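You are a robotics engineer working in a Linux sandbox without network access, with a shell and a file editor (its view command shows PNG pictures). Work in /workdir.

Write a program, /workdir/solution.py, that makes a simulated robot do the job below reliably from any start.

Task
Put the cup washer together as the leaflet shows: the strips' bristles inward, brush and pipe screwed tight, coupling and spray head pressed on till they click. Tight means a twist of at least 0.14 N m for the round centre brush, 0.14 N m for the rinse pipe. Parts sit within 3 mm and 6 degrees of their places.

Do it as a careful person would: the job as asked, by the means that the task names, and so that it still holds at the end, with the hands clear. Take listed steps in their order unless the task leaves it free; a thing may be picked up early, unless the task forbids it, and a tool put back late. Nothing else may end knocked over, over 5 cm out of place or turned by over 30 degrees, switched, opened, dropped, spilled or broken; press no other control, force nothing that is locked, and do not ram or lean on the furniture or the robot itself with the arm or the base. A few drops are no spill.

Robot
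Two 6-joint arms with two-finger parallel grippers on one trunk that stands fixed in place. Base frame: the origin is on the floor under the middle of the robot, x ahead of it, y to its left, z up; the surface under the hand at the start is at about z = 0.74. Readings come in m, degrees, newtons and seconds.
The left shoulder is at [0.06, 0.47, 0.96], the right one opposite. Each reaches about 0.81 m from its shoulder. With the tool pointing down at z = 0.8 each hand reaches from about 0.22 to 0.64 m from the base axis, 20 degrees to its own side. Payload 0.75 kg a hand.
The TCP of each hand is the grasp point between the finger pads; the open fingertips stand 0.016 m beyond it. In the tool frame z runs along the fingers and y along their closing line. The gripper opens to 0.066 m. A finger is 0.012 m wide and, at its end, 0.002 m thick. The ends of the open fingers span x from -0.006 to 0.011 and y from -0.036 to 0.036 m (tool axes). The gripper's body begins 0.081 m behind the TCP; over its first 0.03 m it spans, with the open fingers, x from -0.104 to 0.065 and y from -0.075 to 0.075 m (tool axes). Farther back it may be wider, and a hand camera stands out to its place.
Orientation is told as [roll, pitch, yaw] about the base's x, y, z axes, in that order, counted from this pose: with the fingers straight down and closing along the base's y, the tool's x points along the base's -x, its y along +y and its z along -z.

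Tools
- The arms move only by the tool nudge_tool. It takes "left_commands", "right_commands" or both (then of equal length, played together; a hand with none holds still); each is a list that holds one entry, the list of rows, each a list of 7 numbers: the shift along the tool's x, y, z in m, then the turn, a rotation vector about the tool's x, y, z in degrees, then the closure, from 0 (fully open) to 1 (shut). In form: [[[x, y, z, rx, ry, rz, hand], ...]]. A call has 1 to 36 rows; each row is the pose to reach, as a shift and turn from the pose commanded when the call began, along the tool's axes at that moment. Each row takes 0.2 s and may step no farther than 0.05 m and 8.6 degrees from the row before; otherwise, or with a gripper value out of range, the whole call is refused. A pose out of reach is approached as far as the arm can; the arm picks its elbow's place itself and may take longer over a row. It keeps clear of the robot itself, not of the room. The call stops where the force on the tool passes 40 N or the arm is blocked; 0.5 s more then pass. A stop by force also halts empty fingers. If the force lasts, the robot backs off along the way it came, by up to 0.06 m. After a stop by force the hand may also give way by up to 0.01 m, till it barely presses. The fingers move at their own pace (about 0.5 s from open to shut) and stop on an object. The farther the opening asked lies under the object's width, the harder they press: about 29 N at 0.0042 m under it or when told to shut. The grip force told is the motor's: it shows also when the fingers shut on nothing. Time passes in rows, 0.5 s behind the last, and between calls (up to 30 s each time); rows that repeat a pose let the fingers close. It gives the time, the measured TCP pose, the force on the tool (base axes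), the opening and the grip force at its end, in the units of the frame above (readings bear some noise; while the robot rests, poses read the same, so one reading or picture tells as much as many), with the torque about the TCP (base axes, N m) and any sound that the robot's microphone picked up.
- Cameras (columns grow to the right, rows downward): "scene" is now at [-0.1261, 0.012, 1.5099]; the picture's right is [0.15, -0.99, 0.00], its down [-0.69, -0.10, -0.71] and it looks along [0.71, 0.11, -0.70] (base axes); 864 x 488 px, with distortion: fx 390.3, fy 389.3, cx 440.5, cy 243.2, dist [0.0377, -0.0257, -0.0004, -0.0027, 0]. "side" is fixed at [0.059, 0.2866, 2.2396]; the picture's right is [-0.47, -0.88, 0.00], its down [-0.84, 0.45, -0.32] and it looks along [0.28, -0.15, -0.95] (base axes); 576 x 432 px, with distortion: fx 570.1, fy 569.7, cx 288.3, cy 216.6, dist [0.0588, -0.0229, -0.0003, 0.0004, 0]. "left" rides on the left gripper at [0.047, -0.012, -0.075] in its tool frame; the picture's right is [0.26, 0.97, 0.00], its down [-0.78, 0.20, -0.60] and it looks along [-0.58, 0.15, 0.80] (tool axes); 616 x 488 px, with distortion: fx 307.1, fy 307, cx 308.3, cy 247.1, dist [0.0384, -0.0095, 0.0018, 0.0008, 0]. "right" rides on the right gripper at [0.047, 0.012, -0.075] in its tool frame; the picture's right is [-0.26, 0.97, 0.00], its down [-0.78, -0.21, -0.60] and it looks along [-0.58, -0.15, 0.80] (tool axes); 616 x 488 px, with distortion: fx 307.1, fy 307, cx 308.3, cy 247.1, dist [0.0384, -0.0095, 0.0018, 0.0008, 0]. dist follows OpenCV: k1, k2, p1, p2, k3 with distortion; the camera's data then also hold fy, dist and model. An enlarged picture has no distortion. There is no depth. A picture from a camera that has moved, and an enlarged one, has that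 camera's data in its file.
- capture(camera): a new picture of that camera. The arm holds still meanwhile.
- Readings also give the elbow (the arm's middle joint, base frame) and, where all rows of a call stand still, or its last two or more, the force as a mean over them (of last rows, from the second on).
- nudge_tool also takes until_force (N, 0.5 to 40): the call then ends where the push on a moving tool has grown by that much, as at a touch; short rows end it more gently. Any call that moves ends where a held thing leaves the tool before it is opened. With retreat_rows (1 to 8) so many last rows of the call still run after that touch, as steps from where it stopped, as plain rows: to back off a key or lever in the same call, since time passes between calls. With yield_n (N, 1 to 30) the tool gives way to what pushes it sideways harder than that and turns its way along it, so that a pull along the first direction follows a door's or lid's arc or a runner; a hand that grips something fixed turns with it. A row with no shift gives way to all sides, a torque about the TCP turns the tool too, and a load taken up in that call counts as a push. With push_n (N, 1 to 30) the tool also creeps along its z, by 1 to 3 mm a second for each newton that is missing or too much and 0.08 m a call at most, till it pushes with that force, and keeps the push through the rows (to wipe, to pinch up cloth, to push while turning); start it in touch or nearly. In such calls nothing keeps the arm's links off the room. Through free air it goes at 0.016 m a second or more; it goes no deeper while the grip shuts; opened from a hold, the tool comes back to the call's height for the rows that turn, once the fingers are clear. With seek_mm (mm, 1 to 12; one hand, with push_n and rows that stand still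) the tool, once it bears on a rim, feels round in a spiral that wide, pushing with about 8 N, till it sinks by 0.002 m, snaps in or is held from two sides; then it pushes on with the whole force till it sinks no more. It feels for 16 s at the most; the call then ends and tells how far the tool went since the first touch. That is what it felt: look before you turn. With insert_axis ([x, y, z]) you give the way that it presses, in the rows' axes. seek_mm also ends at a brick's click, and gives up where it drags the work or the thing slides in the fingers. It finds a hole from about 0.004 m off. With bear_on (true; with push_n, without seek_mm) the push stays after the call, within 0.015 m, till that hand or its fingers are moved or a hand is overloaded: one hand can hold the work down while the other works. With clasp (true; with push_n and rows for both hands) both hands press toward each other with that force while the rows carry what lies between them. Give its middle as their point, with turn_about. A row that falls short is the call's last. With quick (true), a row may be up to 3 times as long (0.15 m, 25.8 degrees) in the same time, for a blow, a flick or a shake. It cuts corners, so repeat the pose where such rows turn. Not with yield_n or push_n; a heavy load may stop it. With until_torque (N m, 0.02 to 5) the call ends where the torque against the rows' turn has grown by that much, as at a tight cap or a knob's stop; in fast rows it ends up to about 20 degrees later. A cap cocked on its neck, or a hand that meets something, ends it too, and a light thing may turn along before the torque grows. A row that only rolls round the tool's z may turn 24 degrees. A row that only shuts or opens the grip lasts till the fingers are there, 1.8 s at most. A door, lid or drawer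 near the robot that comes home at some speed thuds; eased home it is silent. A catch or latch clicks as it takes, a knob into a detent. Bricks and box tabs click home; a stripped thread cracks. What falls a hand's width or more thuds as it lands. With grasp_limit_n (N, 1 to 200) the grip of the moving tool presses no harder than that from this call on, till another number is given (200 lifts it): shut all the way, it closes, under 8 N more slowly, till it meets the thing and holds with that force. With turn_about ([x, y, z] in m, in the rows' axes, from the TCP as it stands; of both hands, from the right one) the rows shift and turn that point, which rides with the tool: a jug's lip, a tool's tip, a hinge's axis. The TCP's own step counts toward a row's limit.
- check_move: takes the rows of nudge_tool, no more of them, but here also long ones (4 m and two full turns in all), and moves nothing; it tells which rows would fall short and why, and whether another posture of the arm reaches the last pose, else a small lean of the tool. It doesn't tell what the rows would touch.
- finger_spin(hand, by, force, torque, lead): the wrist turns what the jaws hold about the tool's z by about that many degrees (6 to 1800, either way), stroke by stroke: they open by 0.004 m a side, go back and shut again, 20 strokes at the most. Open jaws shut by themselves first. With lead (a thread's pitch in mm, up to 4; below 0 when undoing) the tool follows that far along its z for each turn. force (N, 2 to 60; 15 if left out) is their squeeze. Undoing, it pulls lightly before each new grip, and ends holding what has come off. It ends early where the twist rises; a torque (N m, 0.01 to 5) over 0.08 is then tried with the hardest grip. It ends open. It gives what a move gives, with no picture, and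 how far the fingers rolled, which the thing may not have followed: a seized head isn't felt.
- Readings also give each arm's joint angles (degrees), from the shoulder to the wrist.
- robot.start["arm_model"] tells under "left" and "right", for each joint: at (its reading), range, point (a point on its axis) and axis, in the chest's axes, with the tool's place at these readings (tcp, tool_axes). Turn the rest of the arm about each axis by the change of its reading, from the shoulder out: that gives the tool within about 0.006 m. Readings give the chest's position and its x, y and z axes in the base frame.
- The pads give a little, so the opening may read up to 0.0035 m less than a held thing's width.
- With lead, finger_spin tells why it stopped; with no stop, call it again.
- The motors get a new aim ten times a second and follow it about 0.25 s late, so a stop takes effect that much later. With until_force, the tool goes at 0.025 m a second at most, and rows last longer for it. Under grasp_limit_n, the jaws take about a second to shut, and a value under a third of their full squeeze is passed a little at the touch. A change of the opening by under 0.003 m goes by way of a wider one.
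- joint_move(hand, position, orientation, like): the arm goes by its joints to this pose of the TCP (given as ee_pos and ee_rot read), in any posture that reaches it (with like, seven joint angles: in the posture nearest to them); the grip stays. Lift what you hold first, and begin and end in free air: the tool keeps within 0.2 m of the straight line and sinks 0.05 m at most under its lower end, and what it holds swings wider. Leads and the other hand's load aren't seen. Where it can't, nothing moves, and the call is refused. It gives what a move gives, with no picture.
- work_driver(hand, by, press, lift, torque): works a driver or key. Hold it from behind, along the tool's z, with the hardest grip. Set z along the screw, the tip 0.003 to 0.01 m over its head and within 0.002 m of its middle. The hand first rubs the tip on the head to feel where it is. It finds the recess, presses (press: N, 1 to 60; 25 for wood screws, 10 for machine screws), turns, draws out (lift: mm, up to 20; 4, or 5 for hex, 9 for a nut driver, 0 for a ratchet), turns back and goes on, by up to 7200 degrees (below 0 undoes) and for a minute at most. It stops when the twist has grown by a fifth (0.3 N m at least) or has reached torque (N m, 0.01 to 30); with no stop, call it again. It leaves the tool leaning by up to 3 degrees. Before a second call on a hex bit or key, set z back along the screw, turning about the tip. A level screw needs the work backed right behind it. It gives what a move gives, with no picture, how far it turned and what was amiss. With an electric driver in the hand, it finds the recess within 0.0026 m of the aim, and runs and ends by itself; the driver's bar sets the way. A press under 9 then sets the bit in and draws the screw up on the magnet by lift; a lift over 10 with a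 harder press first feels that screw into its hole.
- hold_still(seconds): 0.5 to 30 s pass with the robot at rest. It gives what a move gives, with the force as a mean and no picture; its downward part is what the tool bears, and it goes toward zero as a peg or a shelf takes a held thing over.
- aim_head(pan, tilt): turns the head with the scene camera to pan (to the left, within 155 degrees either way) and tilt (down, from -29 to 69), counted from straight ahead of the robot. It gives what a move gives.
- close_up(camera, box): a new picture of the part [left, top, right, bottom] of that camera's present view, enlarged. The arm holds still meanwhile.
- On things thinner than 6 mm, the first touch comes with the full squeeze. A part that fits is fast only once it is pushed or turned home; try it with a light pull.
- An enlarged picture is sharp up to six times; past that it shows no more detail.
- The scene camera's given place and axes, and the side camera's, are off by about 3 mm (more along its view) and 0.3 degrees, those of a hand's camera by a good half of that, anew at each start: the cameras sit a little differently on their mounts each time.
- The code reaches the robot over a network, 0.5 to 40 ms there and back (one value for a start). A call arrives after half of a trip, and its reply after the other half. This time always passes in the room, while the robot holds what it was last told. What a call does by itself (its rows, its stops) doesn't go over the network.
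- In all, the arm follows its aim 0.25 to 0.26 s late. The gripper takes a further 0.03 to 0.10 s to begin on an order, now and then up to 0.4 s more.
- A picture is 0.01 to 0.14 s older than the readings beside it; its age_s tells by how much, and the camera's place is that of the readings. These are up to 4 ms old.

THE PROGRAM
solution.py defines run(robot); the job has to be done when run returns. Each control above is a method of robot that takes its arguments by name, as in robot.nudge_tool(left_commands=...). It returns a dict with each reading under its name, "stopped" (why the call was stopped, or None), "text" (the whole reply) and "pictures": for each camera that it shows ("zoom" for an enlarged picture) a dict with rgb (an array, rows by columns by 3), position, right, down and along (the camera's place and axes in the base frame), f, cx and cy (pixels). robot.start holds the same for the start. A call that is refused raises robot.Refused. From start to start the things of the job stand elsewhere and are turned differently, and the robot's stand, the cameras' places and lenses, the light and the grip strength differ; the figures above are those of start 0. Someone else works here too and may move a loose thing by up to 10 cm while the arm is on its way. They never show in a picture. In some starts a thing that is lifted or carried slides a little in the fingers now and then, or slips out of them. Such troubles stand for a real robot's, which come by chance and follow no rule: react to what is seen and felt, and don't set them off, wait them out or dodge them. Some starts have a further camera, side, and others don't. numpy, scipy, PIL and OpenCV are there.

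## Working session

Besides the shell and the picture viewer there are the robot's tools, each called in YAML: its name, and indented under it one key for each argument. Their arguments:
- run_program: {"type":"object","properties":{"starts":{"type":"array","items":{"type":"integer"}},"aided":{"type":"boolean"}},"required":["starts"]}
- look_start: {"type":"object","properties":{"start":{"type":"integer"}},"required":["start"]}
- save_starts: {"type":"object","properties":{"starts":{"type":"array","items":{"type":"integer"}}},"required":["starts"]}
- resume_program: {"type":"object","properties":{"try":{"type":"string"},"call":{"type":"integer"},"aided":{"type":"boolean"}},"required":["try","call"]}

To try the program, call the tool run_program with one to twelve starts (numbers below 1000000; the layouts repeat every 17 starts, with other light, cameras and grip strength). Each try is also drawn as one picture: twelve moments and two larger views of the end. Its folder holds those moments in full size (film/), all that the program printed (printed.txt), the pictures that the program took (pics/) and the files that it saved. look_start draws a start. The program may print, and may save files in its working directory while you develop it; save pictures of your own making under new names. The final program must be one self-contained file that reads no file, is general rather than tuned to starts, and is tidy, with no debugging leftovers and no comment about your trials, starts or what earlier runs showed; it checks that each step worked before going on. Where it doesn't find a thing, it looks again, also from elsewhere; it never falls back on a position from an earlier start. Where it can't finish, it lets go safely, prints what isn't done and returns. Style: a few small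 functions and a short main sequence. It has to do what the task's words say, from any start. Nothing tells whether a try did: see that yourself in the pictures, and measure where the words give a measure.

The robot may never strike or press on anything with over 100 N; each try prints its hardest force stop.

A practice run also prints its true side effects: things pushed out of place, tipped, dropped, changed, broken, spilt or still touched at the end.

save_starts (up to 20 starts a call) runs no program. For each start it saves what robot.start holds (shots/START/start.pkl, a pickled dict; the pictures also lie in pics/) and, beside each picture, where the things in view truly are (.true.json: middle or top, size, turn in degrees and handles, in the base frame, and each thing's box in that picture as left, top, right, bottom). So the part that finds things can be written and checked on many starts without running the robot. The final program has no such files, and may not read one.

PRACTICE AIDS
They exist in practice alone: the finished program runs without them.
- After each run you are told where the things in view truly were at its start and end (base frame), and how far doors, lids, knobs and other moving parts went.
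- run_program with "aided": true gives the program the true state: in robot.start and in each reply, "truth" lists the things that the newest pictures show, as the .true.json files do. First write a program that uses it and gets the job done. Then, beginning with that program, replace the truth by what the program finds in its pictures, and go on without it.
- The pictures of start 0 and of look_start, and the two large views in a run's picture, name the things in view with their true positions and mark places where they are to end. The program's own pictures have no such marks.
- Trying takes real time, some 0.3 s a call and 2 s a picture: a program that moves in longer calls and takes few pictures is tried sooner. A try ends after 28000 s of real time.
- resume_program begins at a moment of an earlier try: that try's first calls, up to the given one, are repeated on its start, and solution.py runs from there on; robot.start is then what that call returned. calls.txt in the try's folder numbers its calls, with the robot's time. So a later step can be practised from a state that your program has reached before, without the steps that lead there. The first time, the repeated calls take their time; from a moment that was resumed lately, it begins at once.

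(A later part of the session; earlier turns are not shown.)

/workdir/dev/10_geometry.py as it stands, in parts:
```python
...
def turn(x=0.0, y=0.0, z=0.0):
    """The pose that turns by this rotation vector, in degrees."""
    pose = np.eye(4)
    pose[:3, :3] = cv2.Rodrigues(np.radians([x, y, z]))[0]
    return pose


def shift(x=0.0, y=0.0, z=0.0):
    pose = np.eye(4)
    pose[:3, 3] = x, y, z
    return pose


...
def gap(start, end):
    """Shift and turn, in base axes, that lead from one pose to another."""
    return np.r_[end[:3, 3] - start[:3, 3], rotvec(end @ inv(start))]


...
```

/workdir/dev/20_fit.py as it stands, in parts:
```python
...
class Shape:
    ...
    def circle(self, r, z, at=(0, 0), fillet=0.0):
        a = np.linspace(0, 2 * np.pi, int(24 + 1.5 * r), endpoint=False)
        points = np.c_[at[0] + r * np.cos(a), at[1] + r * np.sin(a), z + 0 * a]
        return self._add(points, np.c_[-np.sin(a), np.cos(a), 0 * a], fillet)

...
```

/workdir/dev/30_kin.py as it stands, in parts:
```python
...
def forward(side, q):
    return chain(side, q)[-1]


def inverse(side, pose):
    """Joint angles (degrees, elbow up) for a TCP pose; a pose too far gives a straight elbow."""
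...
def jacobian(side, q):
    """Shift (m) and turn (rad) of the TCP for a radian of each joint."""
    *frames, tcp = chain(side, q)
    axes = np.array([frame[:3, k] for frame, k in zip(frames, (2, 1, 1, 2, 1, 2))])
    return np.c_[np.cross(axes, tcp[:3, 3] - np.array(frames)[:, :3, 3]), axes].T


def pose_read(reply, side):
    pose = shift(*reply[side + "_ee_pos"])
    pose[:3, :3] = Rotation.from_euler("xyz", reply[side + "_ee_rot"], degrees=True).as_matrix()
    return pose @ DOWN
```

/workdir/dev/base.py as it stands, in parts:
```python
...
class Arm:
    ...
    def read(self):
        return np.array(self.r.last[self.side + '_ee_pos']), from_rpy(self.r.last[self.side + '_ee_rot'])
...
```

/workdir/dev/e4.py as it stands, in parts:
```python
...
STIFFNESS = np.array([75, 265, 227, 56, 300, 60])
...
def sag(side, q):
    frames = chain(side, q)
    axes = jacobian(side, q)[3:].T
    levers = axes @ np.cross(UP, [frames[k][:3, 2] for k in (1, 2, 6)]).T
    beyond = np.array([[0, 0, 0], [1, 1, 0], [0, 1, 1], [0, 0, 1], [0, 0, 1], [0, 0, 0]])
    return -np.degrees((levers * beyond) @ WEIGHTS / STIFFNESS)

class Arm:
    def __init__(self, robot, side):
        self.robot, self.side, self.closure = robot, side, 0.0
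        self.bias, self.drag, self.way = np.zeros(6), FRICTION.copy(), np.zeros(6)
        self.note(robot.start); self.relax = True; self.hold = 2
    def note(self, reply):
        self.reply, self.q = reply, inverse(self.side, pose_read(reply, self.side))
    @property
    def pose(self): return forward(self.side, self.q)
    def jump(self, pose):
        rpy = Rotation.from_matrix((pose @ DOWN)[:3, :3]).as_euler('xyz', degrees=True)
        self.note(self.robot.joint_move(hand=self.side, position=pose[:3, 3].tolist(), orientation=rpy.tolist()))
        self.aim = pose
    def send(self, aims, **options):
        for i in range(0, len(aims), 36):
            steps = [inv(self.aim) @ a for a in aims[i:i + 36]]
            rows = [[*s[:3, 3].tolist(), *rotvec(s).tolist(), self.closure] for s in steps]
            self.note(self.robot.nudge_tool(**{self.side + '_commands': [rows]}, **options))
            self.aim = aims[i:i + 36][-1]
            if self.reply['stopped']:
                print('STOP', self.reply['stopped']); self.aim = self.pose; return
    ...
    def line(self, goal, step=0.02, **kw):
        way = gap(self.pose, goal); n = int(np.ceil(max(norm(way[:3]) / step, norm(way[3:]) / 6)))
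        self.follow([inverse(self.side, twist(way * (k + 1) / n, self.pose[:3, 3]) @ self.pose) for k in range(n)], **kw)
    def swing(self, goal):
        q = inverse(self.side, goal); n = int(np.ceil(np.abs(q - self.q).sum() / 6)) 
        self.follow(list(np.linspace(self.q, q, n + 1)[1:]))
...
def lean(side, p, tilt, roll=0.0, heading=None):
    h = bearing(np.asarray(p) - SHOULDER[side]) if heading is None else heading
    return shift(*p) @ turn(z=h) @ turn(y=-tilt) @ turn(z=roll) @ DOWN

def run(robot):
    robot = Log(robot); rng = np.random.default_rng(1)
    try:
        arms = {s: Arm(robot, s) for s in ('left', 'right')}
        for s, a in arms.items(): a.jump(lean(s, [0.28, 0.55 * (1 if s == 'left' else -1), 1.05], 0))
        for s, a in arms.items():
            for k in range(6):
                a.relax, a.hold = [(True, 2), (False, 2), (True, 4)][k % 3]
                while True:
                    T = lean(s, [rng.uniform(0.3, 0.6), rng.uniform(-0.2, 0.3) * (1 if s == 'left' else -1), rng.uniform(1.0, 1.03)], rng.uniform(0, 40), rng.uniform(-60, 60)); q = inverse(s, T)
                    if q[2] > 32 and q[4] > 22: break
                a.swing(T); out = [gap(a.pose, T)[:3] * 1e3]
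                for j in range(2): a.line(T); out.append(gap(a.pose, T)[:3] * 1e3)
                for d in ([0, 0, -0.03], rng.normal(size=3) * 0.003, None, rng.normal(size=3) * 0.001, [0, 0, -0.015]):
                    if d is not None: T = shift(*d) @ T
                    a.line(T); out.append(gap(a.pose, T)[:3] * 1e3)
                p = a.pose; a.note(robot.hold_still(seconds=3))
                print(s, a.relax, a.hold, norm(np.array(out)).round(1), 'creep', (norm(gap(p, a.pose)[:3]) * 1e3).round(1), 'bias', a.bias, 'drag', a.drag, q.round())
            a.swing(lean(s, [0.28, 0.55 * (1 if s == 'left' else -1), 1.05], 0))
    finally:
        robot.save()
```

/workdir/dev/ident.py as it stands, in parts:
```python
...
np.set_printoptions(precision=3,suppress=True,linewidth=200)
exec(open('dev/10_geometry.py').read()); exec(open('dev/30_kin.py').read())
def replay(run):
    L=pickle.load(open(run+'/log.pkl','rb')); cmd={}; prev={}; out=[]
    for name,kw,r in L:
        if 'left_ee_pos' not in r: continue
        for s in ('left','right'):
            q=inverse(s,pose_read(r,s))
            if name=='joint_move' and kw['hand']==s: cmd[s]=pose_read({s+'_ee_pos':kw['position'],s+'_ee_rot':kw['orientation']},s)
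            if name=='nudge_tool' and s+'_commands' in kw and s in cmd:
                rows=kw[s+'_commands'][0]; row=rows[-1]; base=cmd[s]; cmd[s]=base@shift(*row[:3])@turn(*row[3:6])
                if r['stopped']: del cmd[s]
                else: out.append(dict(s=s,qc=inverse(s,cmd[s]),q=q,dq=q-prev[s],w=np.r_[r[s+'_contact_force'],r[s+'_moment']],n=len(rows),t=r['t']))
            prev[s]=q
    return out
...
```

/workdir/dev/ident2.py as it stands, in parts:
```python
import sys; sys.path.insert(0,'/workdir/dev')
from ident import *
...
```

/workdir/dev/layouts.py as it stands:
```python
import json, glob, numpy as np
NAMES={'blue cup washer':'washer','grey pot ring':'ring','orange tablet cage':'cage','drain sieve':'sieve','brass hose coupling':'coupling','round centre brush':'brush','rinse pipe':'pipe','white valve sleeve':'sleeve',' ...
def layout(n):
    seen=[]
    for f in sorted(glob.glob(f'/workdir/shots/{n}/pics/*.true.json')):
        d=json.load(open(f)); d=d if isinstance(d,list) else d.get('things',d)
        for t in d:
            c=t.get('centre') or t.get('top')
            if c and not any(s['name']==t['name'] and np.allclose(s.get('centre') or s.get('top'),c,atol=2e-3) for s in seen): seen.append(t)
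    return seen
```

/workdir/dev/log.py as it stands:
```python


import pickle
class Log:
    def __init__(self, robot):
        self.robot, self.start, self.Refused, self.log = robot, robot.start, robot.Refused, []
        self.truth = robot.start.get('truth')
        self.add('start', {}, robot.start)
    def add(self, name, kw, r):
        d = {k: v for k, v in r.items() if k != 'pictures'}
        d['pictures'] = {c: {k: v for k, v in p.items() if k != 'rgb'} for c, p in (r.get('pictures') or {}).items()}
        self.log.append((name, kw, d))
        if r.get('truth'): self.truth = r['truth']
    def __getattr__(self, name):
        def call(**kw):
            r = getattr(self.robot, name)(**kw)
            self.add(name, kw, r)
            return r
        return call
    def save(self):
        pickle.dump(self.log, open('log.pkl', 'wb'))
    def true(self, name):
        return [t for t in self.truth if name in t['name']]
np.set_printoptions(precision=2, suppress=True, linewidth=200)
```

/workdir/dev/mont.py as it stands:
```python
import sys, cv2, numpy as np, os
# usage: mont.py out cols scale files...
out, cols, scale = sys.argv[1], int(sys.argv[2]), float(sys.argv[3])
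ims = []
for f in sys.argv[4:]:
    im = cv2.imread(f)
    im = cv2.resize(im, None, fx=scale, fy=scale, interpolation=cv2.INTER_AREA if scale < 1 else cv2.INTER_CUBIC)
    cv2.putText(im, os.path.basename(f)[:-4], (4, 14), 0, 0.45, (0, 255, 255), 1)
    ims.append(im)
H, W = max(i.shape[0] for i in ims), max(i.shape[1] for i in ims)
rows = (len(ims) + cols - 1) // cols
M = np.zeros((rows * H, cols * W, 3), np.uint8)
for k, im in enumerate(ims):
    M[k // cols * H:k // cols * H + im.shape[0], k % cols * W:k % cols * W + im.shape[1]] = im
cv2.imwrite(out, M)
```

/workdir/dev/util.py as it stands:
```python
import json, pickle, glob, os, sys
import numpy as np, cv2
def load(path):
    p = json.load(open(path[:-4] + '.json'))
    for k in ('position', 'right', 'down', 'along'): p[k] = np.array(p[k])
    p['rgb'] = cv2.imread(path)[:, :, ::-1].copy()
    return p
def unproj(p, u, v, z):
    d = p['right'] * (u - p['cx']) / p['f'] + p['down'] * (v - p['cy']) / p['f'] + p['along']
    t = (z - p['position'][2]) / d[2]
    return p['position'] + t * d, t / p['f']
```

```bash
cd /workdir; cat > dev/look7.py <<'E'
import sys; sys.path.insert(0,'/workdir/dev')
from util import *
np.set_printoptions(precision=2,suppress=True,linewidth=220,formatter={'float':lambda x:'%5.2f'%x})
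exec(open('dev/10_geometry.py').read()); exec(open('dev/30_kin.py').read()); src=open('dev/e4.py').read(); exec(src[:src.index('class Arm')])
L=pickle.load(open(sys.argv[1]+'/log.pkl','rb')); cmd={}; prev={}; n=0
for name,kw,r in L:
    if 'left_ee_pos' not in r: continue
    for s in ('left','right'):
        q=inverse(s,pose_read(r,s))
        if name=='joint_move' and kw['hand']==s: cmd[s]=pose_read({s+'_ee_pos':kw['position'],s+'_ee_rot':kw['orientation']},s)
        if name=='nudge_tool' and s+'_commands' in kw and s in cmd:
            rows=kw[s+'_commands'][0]; base=cmd[s]; P=lambda row: base@shift(*row[:3])@turn(*row[3:6]); cmd[s]=P(rows[-1]); edge=inverse(s,P(rows[-2])); n+=1
            w=np.r_[r[s+'_contact_force'],r[s+'_moment']]
            if int(sys.argv[2])<=n<int(sys.argv[3]): print(n,len(rows),'asked',(edge-prev[s]-sag(s,q)).clip(-9,9),'dq',(q-prev[s]).clip(-9,9),'u',edge-q-sag(s,q),'uF',-np.degrees(jacobian(s,q).T@w/STIFFNESS))
        prev[s]=q
E
python3 dev/look7.py runs/007_start1 1 34
```

```text
1 27 asked [-9.00  9.00 -0.86  0.09 -9.00  9.00] dq [-9.00  9.00 -0.70  0.07 -9.00  9.00] u [ 0.10  0.14 -0.16  0.02 -0.24  0.21] uF [ 0.26 -0.04 -0.17  0.09 -0.06 -0.00]
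2 4 asked [ 0.95 -1.48  0.51  0.07 -0.39 -0.48] dq [ 0.75 -0.75 -0.04 -0.30 -0.29 -0.02] u [ 0.20 -0.73  0.55  0.37 -0.10 -0.47] uF [ 0.04 -0.02  0.03 -0.01  0.03 -0.02]
3 4 asked [-0.33  0.43  0.66  0.40  0.20 -0.55] dq [-0.22  0.16  0.11 -0.07 -0.09  0.26] u [-0.11  0.27  0.55  0.47  0.29 -0.80] uF [ 0.05  0.02  0.20  0.02  0.08 -0.01]
4 5 asked [-0.29  2.67  4.17  0.86 -5.76 -1.14] dq [-0.03  2.19  3.90  0.83 -5.47 -0.71] u [-0.26  0.48  0.28  0.03 -0.29 -0.43] uF [-0.30 -0.09 -0.16 -0.06 -0.04  0.01]
5 4 asked [-0.56  0.89 -1.46 -0.33  0.30  0.31] dq [-0.56  0.55 -1.26  0.05  0.54 -0.22] u [ 0.01  0.34 -0.20 -0.38 -0.23  0.53] uF [ 0.51  0.01 -0.01  0.12  0.00 -0.02]
6 4 asked [ 0.60 -0.80  0.68 -0.60 -0.62  0.82] dq [ 0.48 -0.14 -0.01 -1.05 -0.64  1.16] u [ 0.11 -0.67  0.69  0.44  0.02 -0.35] uF [ 0.23  0.03  0.12  0.04  0.03 -0.02]
7 4 asked [-0.16  0.15  1.05  1.46  0.23 -2.03] dq [-0.03  0.00  0.09  0.44  0.77 -0.50] u [-0.13  0.15  0.96  1.02 -0.53 -1.53] uF [-0.29 -0.08 -0.03 -0.14 -0.01 -0.05]
8 4 asked [-0.24  1.69  2.87  1.15 -3.76 -1.76] dq [-0.02  1.21  2.44  0.87 -3.56 -1.18] u [-0.22  0.48  0.42  0.28 -0.20 -0.59] uF [ 0.19 -0.00 -0.03  0.01 -0.01 -0.04]
9 36 asked [-9.00  9.00 -9.00 -0.25  9.00 -9.00] dq [-9.00  9.00 -9.00 -0.34  9.00 -9.00] u [ 0.51  0.14  0.48  0.09 -1.03  0.75] uF [-0.41 -0.15 -0.35 -0.20 -0.17 -0.02]
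10 7 asked [-4.30  5.01 -9.00  0.03  7.73 -6.85] dq [-4.09  4.38 -8.65  0.04  7.75 -6.51] u [-0.20  0.63 -0.50 -0.01 -0.01 -0.34] uF [ 0.08 -0.07 -0.35  0.06 -0.22 -0.01]
11 3 asked [ 0.01  0.79 -0.52 -0.14  0.12  1.10] dq [-0.02  0.36 -0.19 -0.03  0.23  0.75] u [ 0.03  0.42 -0.33 -0.11 -0.11  0.35] uF [-0.01 -0.13 -0.35 -0.01 -0.20  0.03]
12 3 asked [ 0.08 -0.94  0.54 -0.13 -0.26 -0.83] dq [ 0.02  0.06 -0.14 -0.24 -0.12 -0.54] u [ 0.06 -1.00  0.67  0.12 -0.13 -0.29] uF [ 0.18  0.12  0.22  0.05  0.11 -0.08]
13 4 asked [-0.03 -1.41  6.91  0.65 -5.94  0.23] dq [-0.01 -0.60  7.01  0.67 -6.24  0.18] u [-0.02 -0.81 -0.10 -0.02  0.30  0.05] uF [-0.19 -0.04  0.18 -0.08  0.15 -0.01]
14 3 asked [ 0.23 -1.57  0.17 -0.46  0.71  0.19] dq [ 0.13 -0.74  0.12 -0.51  0.24  0.25] u [ 0.10 -0.83  0.05  0.05  0.47 -0.06] uF [-0.24 -0.00  0.25 -0.10  0.18  0.05]
15 3 asked [ 0.14 -0.45  0.20  0.08  0.58 -0.52] dq [-0.04 -0.01  0.13  0.02  0.46 -0.09] u [ 0.18 -0.45  0.06  0.06  0.13 -0.43] uF [ 0.30 -0.14 -0.08  0.16  0.02  0.03]
16 3 asked [-0.42  0.64 -1.15  0.14 -0.36 -0.96] dq [-0.32  0.16 -0.82  0.30 -0.53 -0.87] u [-0.09  0.49 -0.33 -0.16  0.17 -0.09] uF [-0.17 -0.17 -0.34 -0.10 -0.16 -0.03]
17 3 asked [ 0.18  0.59  3.35 -0.31 -2.40  0.89] dq [ 0.01  0.26  2.94 -0.19 -2.45  0.47] u [ 0.16  0.33  0.41 -0.12  0.05  0.42] uF [-0.24  0.12  0.20 -0.08  0.08  0.07]
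18 36 asked [ 9.00 -9.00  9.00 -0.20 -9.00  9.00] dq [ 9.00 -9.00  9.00 -0.27 -9.00  9.00] u [ 0.16 -0.93  0.71  0.07 -0.30  0.14] uF [ 0.08  0.05  0.30  0.04  0.12  0.02]
19 3 asked [ 0.16 -0.93  0.71  0.07 -0.30  0.14] dq [-0.02  0.00  0.17  0.12 -0.13 -0.05] u [ 0.18 -0.93  0.54 -0.05 -0.18  0.19] uF [ 0.04 -0.10 -0.05  0.03 -0.00  0.01]
20 6 asked [ 0.03  0.44  0.68 -0.02 -0.41 -0.54] dq [ 0.04  0.00  0.07 -0.13  0.12 -0.16] u [-0.01  0.44  0.60  0.11 -0.53 -0.38] uF [ 0.16  0.01  0.03  0.02  0.01 -0.02]
21 6 asked [-0.14  0.50  0.67  0.13 -0.88 -0.45] dq [-0.02  0.06  0.06 -0.36 -0.69  0.16] u [-0.12  0.44  0.61  0.49 -0.19 -0.61] uF [ 0.10 -0.03  0.17  0.07  0.08  0.03]
22 7 asked [-0.02  2.01  4.42  0.87 -5.25 -0.83] dq [ 0.04  1.24  4.54  1.01 -5.15 -0.68] u [-0.06  0.77 -0.12 -0.14 -0.11 -0.15] uF [-0.03  0.00 -0.07 -0.04 -0.03 -0.02]
23 6 asked [-0.90  1.34 -1.66  0.14  0.22 -0.91] dq [-0.41  0.77 -0.85 -0.04  0.02 -0.45] u [-0.49  0.57 -0.81  0.19  0.20 -0.46] uF [ 0.30 -0.10 -0.16  0.07 -0.05 -0.03]
24 6 asked [-0.86 -1.00 -1.09  0.50  0.46 -0.77] dq [-0.53 -0.43 -0.36  0.31  0.34 -0.25] u [-0.33 -0.57 -0.73  0.19  0.12 -0.52] uF [ 0.04 -0.12 -0.29  0.00 -0.10 -0.02]
25 6 asked [-0.08  0.98 -0.73  0.35 -0.33 -0.81] dq [ 0.01  0.43 -0.11 -0.01 -0.24 -0.07] u [-0.10  0.55 -0.62  0.36 -0.09 -0.75] uF [-0.38  0.05 -0.06 -0.12 -0.03 -0.01]
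26 6 asked [-0.14  1.49  1.73  0.58 -2.65 -1.05] dq [ 0.01  0.93  1.62  0.26 -2.52 -0.60] u [-0.15  0.56  0.11  0.33 -0.13 -0.45] uF [ 0.00 -0.03 -0.13  0.02 -0.04  0.02]
27 26 asked [-4.22 -9.00  5.03 -1.04  9.00 -9.00] dq [-3.93 -9.00  4.46 -1.08  9.00 -9.00] u [-0.29 -0.61  0.57  0.04  0.10 -0.65] uF [-0.07  0.04  0.15  0.01  0.06  0.02]
28 4 asked [ 0.02 -0.66  1.03  0.38  0.04 -0.85] dq [ 0.02 -0.25  0.89  0.65 -0.17 -0.74] u [-0.00 -0.42  0.14 -0.27  0.21 -0.10] uF [ 0.03 -0.00 -0.00 -0.02 -0.00 -0.04]
29 4 asked [-0.07  0.90 -1.12 -0.71  0.28  1.02] dq [-0.03  0.43 -0.52 -0.86 -0.00  0.96] u [-0.04  0.47 -0.60  0.15  0.28  0.06] uF [-0.11  0.03  0.05 -0.09  0.01 -0.02]
30 5 asked [-0.02  1.64  4.52  0.33 -5.44 -0.53] dq [-0.04  1.04  4.38  0.35 -5.60 -0.66] u [ 0.02  0.60  0.14 -0.02  0.15  0.14] uF [ 0.16  0.09  0.09  0.08  0.01  0.01]
31 4 asked [ 0.17 -0.70  0.25 -0.13  0.88  0.54] dq [ 0.03 -0.02  0.06 -0.13  0.81  0.44] u [ 0.14 -0.68  0.19 -0.01  0.07  0.10] uF [ 0.06  0.05  0.00  0.02 -0.02  0.02]
32 4 asked [ 0.28 -1.10  0.25  0.03 -0.20 -0.13] dq [-0.05 -0.35  0.02  0.14 -0.38 -0.40] u [ 0.33 -0.75  0.23 -0.11  0.18  0.26] uF [ 0.02 -0.05 -0.02 -0.02  0.00  0.01]
33 4 asked [ 0.45  0.52 -0.73 -0.10  0.44  0.50] dq [ 0.13  0.12 -0.19 -0.05  0.21  0.23] u [ 0.32  0.40 -0.53 -0.05  0.23  0.27] uF [ 0.07 -0.06 -0.08  0.08 -0.01  0.02]
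```

```bash
cd /workdir; cat > dev/look7b.py <<'E'
import sys; sys.path.insert(0,'/workdir/dev')
from util import *
np.set_printoptions(precision=2,suppress=True,linewidth=220,formatter={'float':lambda x:'%5.2f'%x})
exec(open('dev/10_geometry.py').read()); exec(open('dev/30_kin.py').read())
L=pickle.load(open('runs/007_start1/log.pkl','rb'))
for s in('left','right'):
  D=[];P=[]
  for name,kw,r in L[3:]:
    if 'left_ee_pos' not in r: continue
    q=inverse(s,pose_read(r,s)); j=np.delete(r[s+'_joint angles'],2)*[-1,1,1,1,1,1]
    j2=j*[1,1,1,-1,1,-1]
    D.append(q-j2); P.append(gap(forward(s,j2),pose_read(r,s))*[1e3,1e3,1e3,1,1,1])
  D=np.array(D);P=np.array(P); act=slice(0,55) if s=='left' else slice(57,None); idle=slice(57,None) if s=='left' else slice(0,55)
  print(s,'active',D[act].mean(0),D[act].std(0),P[act].mean(0),P[act].std(0)); print(s,'idle',D[idle].mean(0),D[idle].std(0),P[idle].std(0))
for name,kw,r in L[3:22]: print(r['t'],r['left_ee_pos'],r['left_ee_rot'],r['left_joint angles'],'|',r['right_ee_pos'],r['right_ee_rot'],r['right_contact_force'])
print(L[8][2]['text'])
E
python3 dev/look7b.py
```

```text
left active [ 0.00 -0.09  0.12 -0.02 -0.06 -0.02] [ 0.04  0.04  0.05  0.09  0.06  0.10] [-0.28  0.23  0.11 -0.04 -0.01  0.04] [ 0.29  0.22  0.45  0.06  0.06  0.05]
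left idle [ 0.04 -0.10  0.10 -0.01 -0.08 -0.01] [ 0.04  0.03  0.02  0.03  0.04  0.06] [ 0.07  0.12  0.11  0.03  0.04  0.05]
right active [85.13 -0.10  0.14 -0.11 -0.08 15.97] [29.82  0.04  0.06  0.59  0.06 59.69] [-0.24 705.33  0.16  7.22 -0.06 70.65] [ 0.28 223.94  0.34 25.88  0.07 63.98]
right idle [-40.03 -0.11  0.11  0.17 -0.06 -0.19] [ 0.21  0.03  0.03  0.07  0.06  0.19] [ 0.16  0.41  0.17  0.08  0.07  0.08]
8.8 [0.4525, 0.2727, 1.001] [16.4, -34.1, -54.4] [26.7, -4.3, 0.0, 114.6, -0.1, 32.3, -22.5] | [0.2809, -0.5493, 1.0462] [0.0, 1.0, -19.9] [1.2, -0.1, 1.0]
10.1 [0.4552, 0.2772, 1.0077] [16.7, -35.2, -53.7] [26.0, -5.1, 0.0, 114.6, 0.2, 32.0, -22.5] | [0.2808, -0.5493, 1.0461] [0.0, 1.1, -19.9] [2.0, 0.7, -0.2]
11.5 [0.4543, 0.2756, 1.0059] [16.7, -35.0, -54.1] [26.2, -5.0, 0.0, 114.7, 0.2, 32.0, -22.8] | [0.2806, -0.5493, 1.046] [0.0, 1.1, -19.9] [1.5, -0.3, 0.6]
13.1 [0.4526, 0.2777, 0.9737] [16.7, -34.3, -53.9] [26.2, -2.7, 0.0, 118.6, -0.6, 26.5, -22.1] | [0.2807, -0.5494, 1.0461] [0.0, 1.0, -19.9] [2.4, -0.5, 1.2]
14.4 [0.4552, 0.2717, 0.977] [16.7, -34.5, -54.3] [26.7, -2.2, 0.0, 117.3, -0.5, 27.0, -22.0] | [0.2806, -0.5494, 1.046] [0.0, 1.0, -19.9] [2.0, -0.4, 0.5]
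15.7 [0.4577, 0.2728, 0.9795] [16.9, -35.3, -54.4] [26.3, -2.4, 0.0, 117.3, 0.3, 26.4, -22.9] | [0.2805, -0.5494, 1.0459] [0.0, 1.0, -19.9] [1.1, -0.3, 0.1]
17.0 [0.4556, 0.2743, 0.9772] [16.5, -34.5, -54.0] [26.3, -2.4, 0.0, 117.4, 0.0, 27.1, -22.6] | [0.2805, -0.5494, 1.0458] [0.0, 1.0, -19.9] [1.7, -0.3, 0.6]
18.3 [0.4538, 0.2764, 0.9589] [16.5, -34.4, -53.5] [26.3, -1.1, 0.0, 119.8, -0.6, 23.6, -21.7] | [0.2804, -0.5494, 1.0458] [0.0, 1.0, -19.9] [1.3, -0.7, 0.2]
21.8 [0.4542, 0.2763, 0.9592] [16.5, -34.5, -53.6] [26.3, -1.1, 0.0, 119.8, -0.6, 23.6, -21.7] | [0.2801, -0.5493, 1.0457] [0.0, 1.0, -19.9] [1.1, 0.0, 1.0]
29.5 [0.3701, 0.0267, 1.003] [-5.8, -13.0, -30.6] [55.0, 27.7, 0.0, 62.5, 0.0, 75.6, 23.7] | [0.2798, -0.5493, 1.0455] [0.1, 1.0, -19.9] [0.4, 0.7, 0.7]
31.4 [0.3404, 0.0014, 1.0074] [-5.4, -9.3, -28.4] [59.1, 32.0, 0.0, 54.0, 0.0, 83.2, 30.2] | [0.2797, -0.5493, 1.0455] [0.1, 1.0, -19.9] [0.1, 0.0, 0.1]
32.6 [0.3402, 0.0012, 1.0049] [-5.1, -9.0, -29.2] [59.1, 32.4, 0.0, 53.7, 0.0, 83.6, 29.5] | [0.2797, -0.5493, 1.0455] [0.1, 1.0, -19.9] [0.7, 0.0, -0.3]
33.7 [0.3401, 0.0001, 1.0052] [-5.5, -9.0, -28.6] [59.1, 32.4, 0.0, 53.6, 0.2, 83.4, 30.1] | [0.2797, -0.5493, 1.0455] [0.1, 1.0, -20.0] [1.1, 0.1, -0.4]
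35.0 [0.3407, 0.0034, 0.9737] [-4.8, -9.2, -28.9] [59.1, 31.9, 0.0, 60.6, -0.4, 77.2, 29.8] | [0.2797, -0.5493, 1.0455] [0.1, 1.0, -20.0] [0.8, 0.2, -0.6]
36.1 [0.3395, 0.0044, 0.9799] [-5.4, -9.3, -28.9] [59.1, 31.1, 0.0, 60.8, 0.0, 77.4, 29.7] | [0.2796, -0.5493, 1.0455] [0.1, 1.0, -20.0] [1.1, -0.1, 0.7]
37.2 [0.3382, 0.006, 0.9789] [-5.1, -8.8, -28.9] [59.1, 31.1, 0.0, 60.9, 0.0, 77.9, 29.7] | [0.2796, -0.5494, 1.0455] [0.1, 0.9, -20.0] [0.5, 0.7, -0.4]
38.3 [0.3389, 0.0008, 0.9826] [-5.6, -9.9, -28.3] [59.4, 31.3, 0.0, 60.1, -0.2, 77.4, 30.5] | [0.2796, -0.5494, 1.0455] [0.1, 0.9, -20.0] [-0.4, 0.2, -1.2]
39.5 [0.3372, 0.0026, 0.9644] [-5.3, -9.2, -28.8] [59.4, 31.6, 0.0, 63.0, 0.0, 74.9, 30.0] | [0.2796, -0.5494, 1.0456] [0.1, 0.9, -20.0] [0.4, -0.1, 0.4]
43.0 [0.3372, 0.0031, 0.9635] [-5.2, -9.1, -28.8] [59.3, 31.6, 0.0, 63.1, -0.1, 74.9, 30.0] | [0.2795, -0.5497, 1.0455] [0.1, 0.9, -20.0] [0.7, 0.3, 0.4]
t: 15.7
left_ee_pos: [0.4577, 0.2728, 0.9795]
left_ee_rot: [16.9, -35.3, -54.4]
left_contact_force: [0.8, -1.1, 0.5]
left_moment: [0.04, 0.06, -0.02]
left_gripper_width: 0.0659
left_grasp_force: 0.0
left_joint angles: [26.3, -2.4, 0.0, 117.3, 0.3, 26.4, -22.9]
left_elbow: [0.1019, 0.449, 1.262]
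right_ee_pos: [0.2805, -0.5494, 1.0459]
right_ee_rot: [0.0, 1.0, -19.9]
right_contact_force: [1.1, -0.3, 0.1]
right_moment: [-0.01, 0.01, -0.03]
right_gripper_width: 0.0659
right_grasp_force: 0.0
right_joint angles: [-19.8, -22.9, 0.0, 115.6, 0.0, 88.3, 0.0]
right_elbow: [0.002, -0.4492, 1.2602]
left joints allow a turn about the tool's z of: [150.0, -200.0]
chest position: [0.0, 0.0001, 0.9599]
chest axes: [[1.0, 0.0, 0.0], [0.0, 1.0, 0.0], [0.0, 0.0, 1.0]]
head pan, tilt: [10.0, 45.1]
```

```bash
cd /workdir; python3 - <<'E'
src=open('dev/e4.py').read(); head=src[:src.index('def run(robot)')]
open('dev/e5.py','w').write(head+'''
def run(robot):
    robot = Log(robot); rng = np.random.default_rng(1); data = []
    try:
        arms = {s: Arm(robot, s) for s in ('left', 'right')}
        for s, a in arms.items(): a.jump(lean(s, [0.28, 0.55 * (1 if s == 'left' else -1), 1.05], 0))
        a = arms['left']; s = 'left'
        T = lean(s, [0.45, 0.2, 1.0], 15, 20); a.swing(T); q0 = inverse(s, T)
        seq = [0.15 * k for k in list(range(0, 12)) + list(range(12, -12, -1)) + list(range(-12, 1))] + [0] * 4 + [1.5, -1.5] * 3 + [3, 0, -3, 0] * 2 + [0.7, 1.4, 2.1, 1.4, 0.7, 0, -0.7, 0]
        for d in seq:
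            a.send([forward(s, q0 + d * np.array([1, -1, 1, 1, 1, 1]))] * 3)
            w = np.r_[a.reply[s + '_contact_force'], a.reply[s + '_moment']]
            data.append(np.r_[d, (a.q - q0 + sag(s, q0)) * [1, -1, 1, 1, 1, 1], jacobian(s, a.q).T @ w * [1, -1, 1, 1, 1, 1]])
        np.save('data.npy', np.array(data))
    finally:
        robot.save()
''')
E
cat dev/10_geometry.py dev/30_kin.py dev/log.py dev/e5.py > solution.py; python3 -c "import matplotlib" 
```

```text
Traceback (most recent call last):
  File "<string>", line 1, in <module>
    import matplotlib
ModuleNotFoundError: No module named 'matplotlib'
```

run_program:
  starts: [1]

```text
start 1: the program crashed; ended at 75 s after 63 calls; force stops 0; side effects: none; picture: runs/008_start1/film.png
truly, at the start (base frame, m): blue cup washer middle [0.44, -0.056, 0.817], turned -84.0 degrees; brush strip middle [0.614, 0.339, 0.826], turned -80.0 degrees; brush strip middle [0.624, 0.288, 0.826], turned -80.0 degrees; brush strip middle [0.633, 0.237, 0.826], turned -80.0 degrees; brush strip middle [0.643, 0.186, 0.826], turned -80.0 degrees; grey pot ring middle [0.474, 0.212, 0.757], turned 122.0 degrees; drain sieve middle [0.309, -0.129, 0.754], turned -173.0 degrees; orange tablet cage middle [0.324, 0.194, 0.759], turned 43.0 degrees; white valve sleeve middle [0.282, -0.215, 0.753], turned -107.0 degrees; green cup rest middle [0.333, -0.328, 0.749], turned 82.0 degrees; round centre brush middle [0.513, -0.31, 0.831], turned 105.0 degrees; brass hose coupling middle [0.301, 0.049, 0.768], turned 174.0 degrees; rinse pipe middle [0.536, -0.397, 0.818], turned 105.0 degrees; yellow spray head middle [0.575, -0.174, 0.751], turned -175.0 degrees; peg holder middle [0.524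, -0.35, 0.755], turned -75.0 degrees; mustard dip middle [0.365, -0.54, 0.751], turned -93.0 degrees
truly, at the end (base frame, m): blue cup washer middle [0.44, -0.056, 0.817], turned -84.0 degrees; brush strip middle [0.614, 0.339, 0.826], turned -80.0 degrees; brush strip middle [0.624, 0.288, 0.826], turned -80.0 degrees; brush strip middle [0.633, 0.237, 0.826], turned -80.0 degrees; brush strip middle [0.643, 0.186, 0.826], turned -80.0 degrees; grey pot ring middle [0.474, 0.212, 0.757], turned 122.0 degrees; drain sieve middle [0.309, -0.129, 0.754], turned -173.0 degrees; orange tablet cage middle [0.324, 0.194, 0.759], turned 43.0 degrees; white valve sleeve middle [0.282, -0.215, 0.753], turned -107.0 degrees; green cup rest middle [0.333, -0.328, 0.749], turned 82.0 degrees; round centre brush middle [0.513, -0.31, 0.831], turned 105.0 degrees; brass hose coupling middle [0.301, 0.049, 0.768], turned 174.0 degrees; rinse pipe middle [0.536, -0.397, 0.818], turned 105.0 degrees; yellow spray head middle [0.575, -0.174, 0.751], turned -175.0 degrees; mustard dip middle [0.365, -0.54, 0.751], turned -93.0 degrees; brush strip holder middle [0.634, 0.264, 0.757], turned -80.0 degrees
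Traceback (most recent call last):
  File "solution.py", line 204, in run
    a.send([forward(s, q0 + d * np.array([1, -1, 1, 1, 1, 1]))] * 3)
    ~~~~~~^^^^^^^^^^^^^^^^^^^^^^^^^^^^^^^^^^^^^^^^^^^^^^^^^^^^^^^^^^
  File "solution.py", line 164, in send
    self.note(self.robot.nudge_tool(**{self.side + '_commands': [rows]}, **options))
              ~~~~~~~~~~~~~~~~~~~~~^^^^^^^^^^^^^^^^^^^^^^^^^^^^^^^^^^^^^^^^^^^^^^^^
  File "solution.py", line 128, in call
    r = getattr(self.robot, name)(**kw)
Refused: row 1 steps farther than a row can; nothing moved
```

```bash
cd /workdir; cat > dev/plot.py <<'E'
import numpy as np, cv2
def panel(series,title='',size=(420,300),lines=True):
    im=np.full((size[1],size[0],3),255,np.uint8); A=np.vstack([np.c_[x,y] for x,y in series]); lo,hi=A.min(0),A.max(0); hi=hi+1e-9
    P=lambda p:((p-lo)/(hi-lo)*[size[0]-50,-(size[1]-45)]+[40,size[1]-20]).astype(int)
    for k in (0,1):
        st=10**np.floor(np.log10((hi-lo)[k]/2.5)); st*=1 if (hi-lo)[k]/st<8 else 2 if (hi-lo)[k]/st<16 else 5
        for v in np.arange(np.ceil(lo[k]/st)*st,hi[k],st):
            a,b=lo.copy(),hi.copy(); a[k]=b[k]=v; cv2.line(im,tuple(P(a)),tuple(P(b)),(220,220,220)); cv2.putText(im,'%g'%round(v,4),tuple(P(a)+([-8,14] if k==0 else [-38,4])),0,0.35,(0,0,0))
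    for (x,y),c in zip(series,[(200,0,0),(0,0,220),(0,150,0),(0,140,200),(150,0,150),(0,0,0)]*9):
        p=P(np.c_[x,y])
        if lines: cv2.polylines(im,[p],False,c,1,cv2.LINE_AA)
        for u in p: cv2.circle(im,tuple(u),2,c,-1)
    cv2.putText(im,title,(45,14),0,0.45,(0,0,0)); return im
def save(name,ps,cols):
    ps=ps+[ps[0]*0+255]*(-len(ps)%cols); cv2.imwrite(name,np.vstack([np.hstack(ps[i:i+cols]) for i in range(0,len(ps),cols)]))
E
cat > dev/look8.py <<'E'
import sys; sys.path.insert(0,'/workdir/dev')
from util import *; from plot import *
exec(open('dev/10_geometry.py').read()); exec(open('dev/30_kin.py').read()); src=open('dev/e4.py').read(); exec(src[:src.index('class Arm')])
L=pickle.load(open(sys.argv[1]+'/log.pkl','rb')); s='left'; D=[]
for name,kw,r in L:
    if name=='joint_move' and kw['hand']==s: cmd=pose_read({s+'_ee_pos':kw['position'],s+'_ee_rot':kw['orientation']},s)
    if name=='nudge_tool':
        row=kw[s+'_commands'][0][-1]; cmd=cmd@shift(*row[:3])@turn(*row[3:6]); q=inverse(s,pose_read(r,s))
        D.append([inverse(s,cmd),q,jacobian(s,q).T@np.r_[r[s+'_contact_force'],r[s+'_moment']]])
D=np.array(D[1:]); q0=D[0,0]; n=np.arange(len(D))
save('view/a.png',[panel([(n,D[:,0,j]-q0[j]),(n,D[:,1,j]-q0[j]),(n,D[:,0,j]-D[:,1,j]),(n,-D[:,2,j]*(1 if j<3 else 5))],f'q{j}: cmd(b) read(r) diff(g) -tau(o)',(700,300)) for j in range(6)],2)
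E
python3 dev/look8.py runs/008_start1
```

```text
(no output)
```

View /workdir/view/a.png

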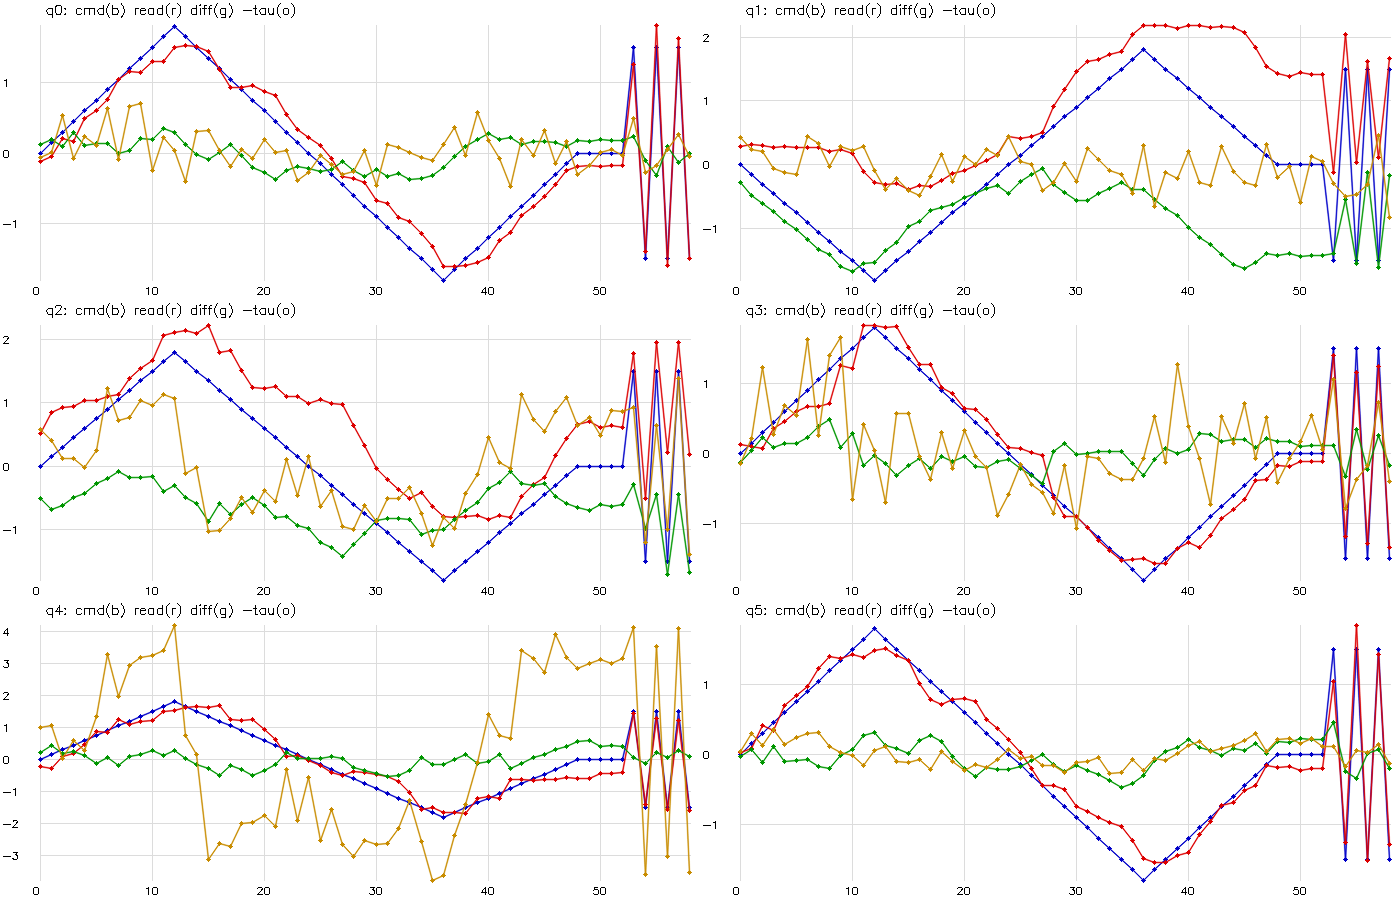

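```bash
cd /workdir; python3 - <<'E'
src=open('dev/e4.py').read(); head=src[:src.index('def run(robot)')]
open('dev/e5.py','w').write(head+'''
def run(robot):
    robot = Log(robot); rng = np.random.default_rng(1); data = []
    try:
        arms = {s: Arm(robot, s) for s in ('left', 'right')}
        for s, a in arms.items(): a.jump(lean(s, [0.28, 0.55 * (1 if s == 'left' else -1), 1.05], 0))
        a = arms['left']; s = 'left'
        T = lean(s, [0.45, 0.2, 1.02], 15, 20); a.swing(T); q0 = inverse(s, T); v = np.array([1, -1, 1, 1, -1, 1.]); d = 0; sign = 1
        for step, rows, hold, n in ((0.02, 1, 0, 20), (0.06, 1, 0, 20), (0.06, 1, 4, 16), (0.2, 1, 0, 20), (0.2, 5, 0, 16), (0.6, 1, 0, 14), (0.6, 5, 0, 14)):
            sign = -1 if d > 0 else 1
            a.send([forward(s, q0 + (d + sign * k) * v) for k in (1, 2, 3)]); d += 3 * sign; E = []
            for i in range(n):
                aims = [forward(s, q0 + (d + sign * step * (k + 1) / rows) * v) for k in range(rows)]; d += sign * step
                a.send(aims + aims[-1:] * hold)
                E.append(np.r_[q0 + d * v - a.q, gap(a.pose, a.aim) * [1e3, 1e3, 1e3, 1, 1, 1]])
            E = np.array(E); print(step, rows, hold, 'inc', np.diff(E, axis=0).std(0), 'std', E.std(0)); data.append(E)
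        pickle.dump(data, open('data.pkl', 'wb'))
    finally:
        robot.save()
''')
E
cat dev/10_geometry.py dev/30_kin.py dev/log.py dev/e5.py > solution.py
```

```text
(no output)
```

run_program:
  starts: [1]

```text
start 1: the program ran to its end; ended at 140 s after 130 calls; force stops 0; side effects: none; picture: runs/009_start1/film.png
truly, at the start (base frame, m): blue cup washer middle [0.44, -0.056, 0.817], turned -84.0 degrees; brush strip middle [0.614, 0.339, 0.826], turned -80.0 degrees; brush strip middle [0.624, 0.288, 0.826], turned -80.0 degrees; brush strip middle [0.633, 0.237, 0.826], turned -80.0 degrees; brush strip middle [0.643, 0.186, 0.826], turned -80.0 degrees; grey pot ring middle [0.474, 0.212, 0.757], turned 122.0 degrees; drain sieve middle [0.309, -0.129, 0.754], turned -173.0 degrees; orange tablet cage middle [0.324, 0.194, 0.759], turned 43.0 degrees; white valve sleeve middle [0.282, -0.215, 0.753], turned -107.0 degrees; green cup rest middle [0.333, -0.328, 0.749], turned 82.0 degrees; round centre brush middle [0.513, -0.31, 0.831], turned 105.0 degrees; brass hose coupling middle [0.301, 0.049, 0.768], turned 174.0 degrees; rinse pipe middle [0.536, -0.397, 0.818], turned 105.0 degrees; yellow spray head middle [0.575, -0.174, 0.751], turned -175.0 degrees; peg holder middle [0.524, -0.35, 0.755], turned -75.0 degrees; mustard dip middle [0.365, -0.54, 0.751], turned -93.0 degrees
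truly, at the end (base frame, m): blue cup washer middle [0.44, -0.056, 0.817], turned -84.0 degrees; brush strip middle [0.614, 0.339, 0.826], turned -80.0 degrees; brush strip middle [0.624, 0.288, 0.826], turned -80.0 degrees; brush strip middle [0.633, 0.237, 0.826], turned -80.0 degrees; brush strip middle [0.643, 0.186, 0.826], turned -80.0 degrees; grey pot ring middle [0.474, 0.212, 0.757], turned 122.0 degrees; drain sieve middle [0.309, -0.129, 0.754], turned -173.0 degrees; orange tablet cage middle [0.324, 0.194, 0.759], turned 43.0 degrees; white valve sleeve middle [0.282, -0.215, 0.753], turned -107.0 degrees; green cup rest middle [0.333, -0.328, 0.749], turned 82.0 degrees; round centre brush middle [0.513, -0.31, 0.831], turned 105.0 degrees; brass hose coupling middle [0.301, 0.049, 0.768], turned 174.0 degrees; rinse pipe middle [0.536, -0.397, 0.818], turned 105.0 degrees; yellow spray head middle [0.575, -0.174, 0.751], turned -175.0 degrees; mustard dip middle [0.365, -0.54, 0.751], turned -93.0 degrees; herb dip middle [0.365, -0.635, 0.751], turned -89.0 degrees
0.02 1 0 inc [0.03 0.05 0.06 0.08 0.11 0.04 0.29 0.47 0.31 0.1  0.11 0.03] std [0.09 0.07 0.09 0.12 0.13 0.1  0.45 0.66 0.44 0.14 0.11 0.04]
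0.06 1 0 inc [0.09 0.08 0.1  0.15 0.15 0.08 0.5  0.65 0.3  0.12 0.15 0.05] std [0.1  0.07 0.11 0.15 0.13 0.13 0.43 0.88 0.8  0.19 0.11 0.07]
0.06 1 4 inc [0.08 0.09 0.11 0.17 0.17 0.1  0.37 0.54 0.32 0.11 0.19 0.05] std [0.06 0.11 0.14 0.13 0.13 0.12 0.35 0.47 0.27 0.1  0.13 0.09]
0.2 1 0 inc [0.14 0.13 0.18 0.2  0.2  0.17 0.55 0.59 0.64 0.19 0.13 0.05] std [0.1  0.14 0.2  0.14 0.15 0.15 0.56 0.74 0.64 0.14 0.1  0.06]
0.2 5 0 inc [0.1  0.16 0.23 0.21 0.29 0.15 0.52 0.78 0.53 0.16 0.25 0.05] std [0.08 0.12 0.14 0.13 0.16 0.12 0.46 0.58 0.68 0.11 0.16 0.05]
0.6 1 0 inc [0.12 0.11 0.22 0.14 0.19 0.14 0.66 0.6  0.49 0.15 0.08 0.08] std [0.13 0.1  0.23 0.1  0.21 0.12 0.64 0.73 0.68 0.1  0.1  0.11]
0.6 5 0 inc [0.15 0.16 0.24 0.23 0.23 0.22 0.81 0.92 0.61 0.17 0.19 0.11] std [0.09 0.16 0.23 0.15 0.22 0.15 0.62 0.68 0.75 0.19 0.15 0.11]
```

```bash
cd /workdir
ls runs/003_start0/pics/*zoom*.png | tr '\n' ' '; python3 dev/mont.py view/a.png 2 0.9 runs/005_start0/pics/007_zoom.png runs/005_start0/pics/009_zoom.png runs/005_start0/pics/014_left.png runs/005_start0/pics/034_left.png
```

```text
ls: cannot access 'runs/003_start0/pics/*zoom*.png': No such file or directory
```

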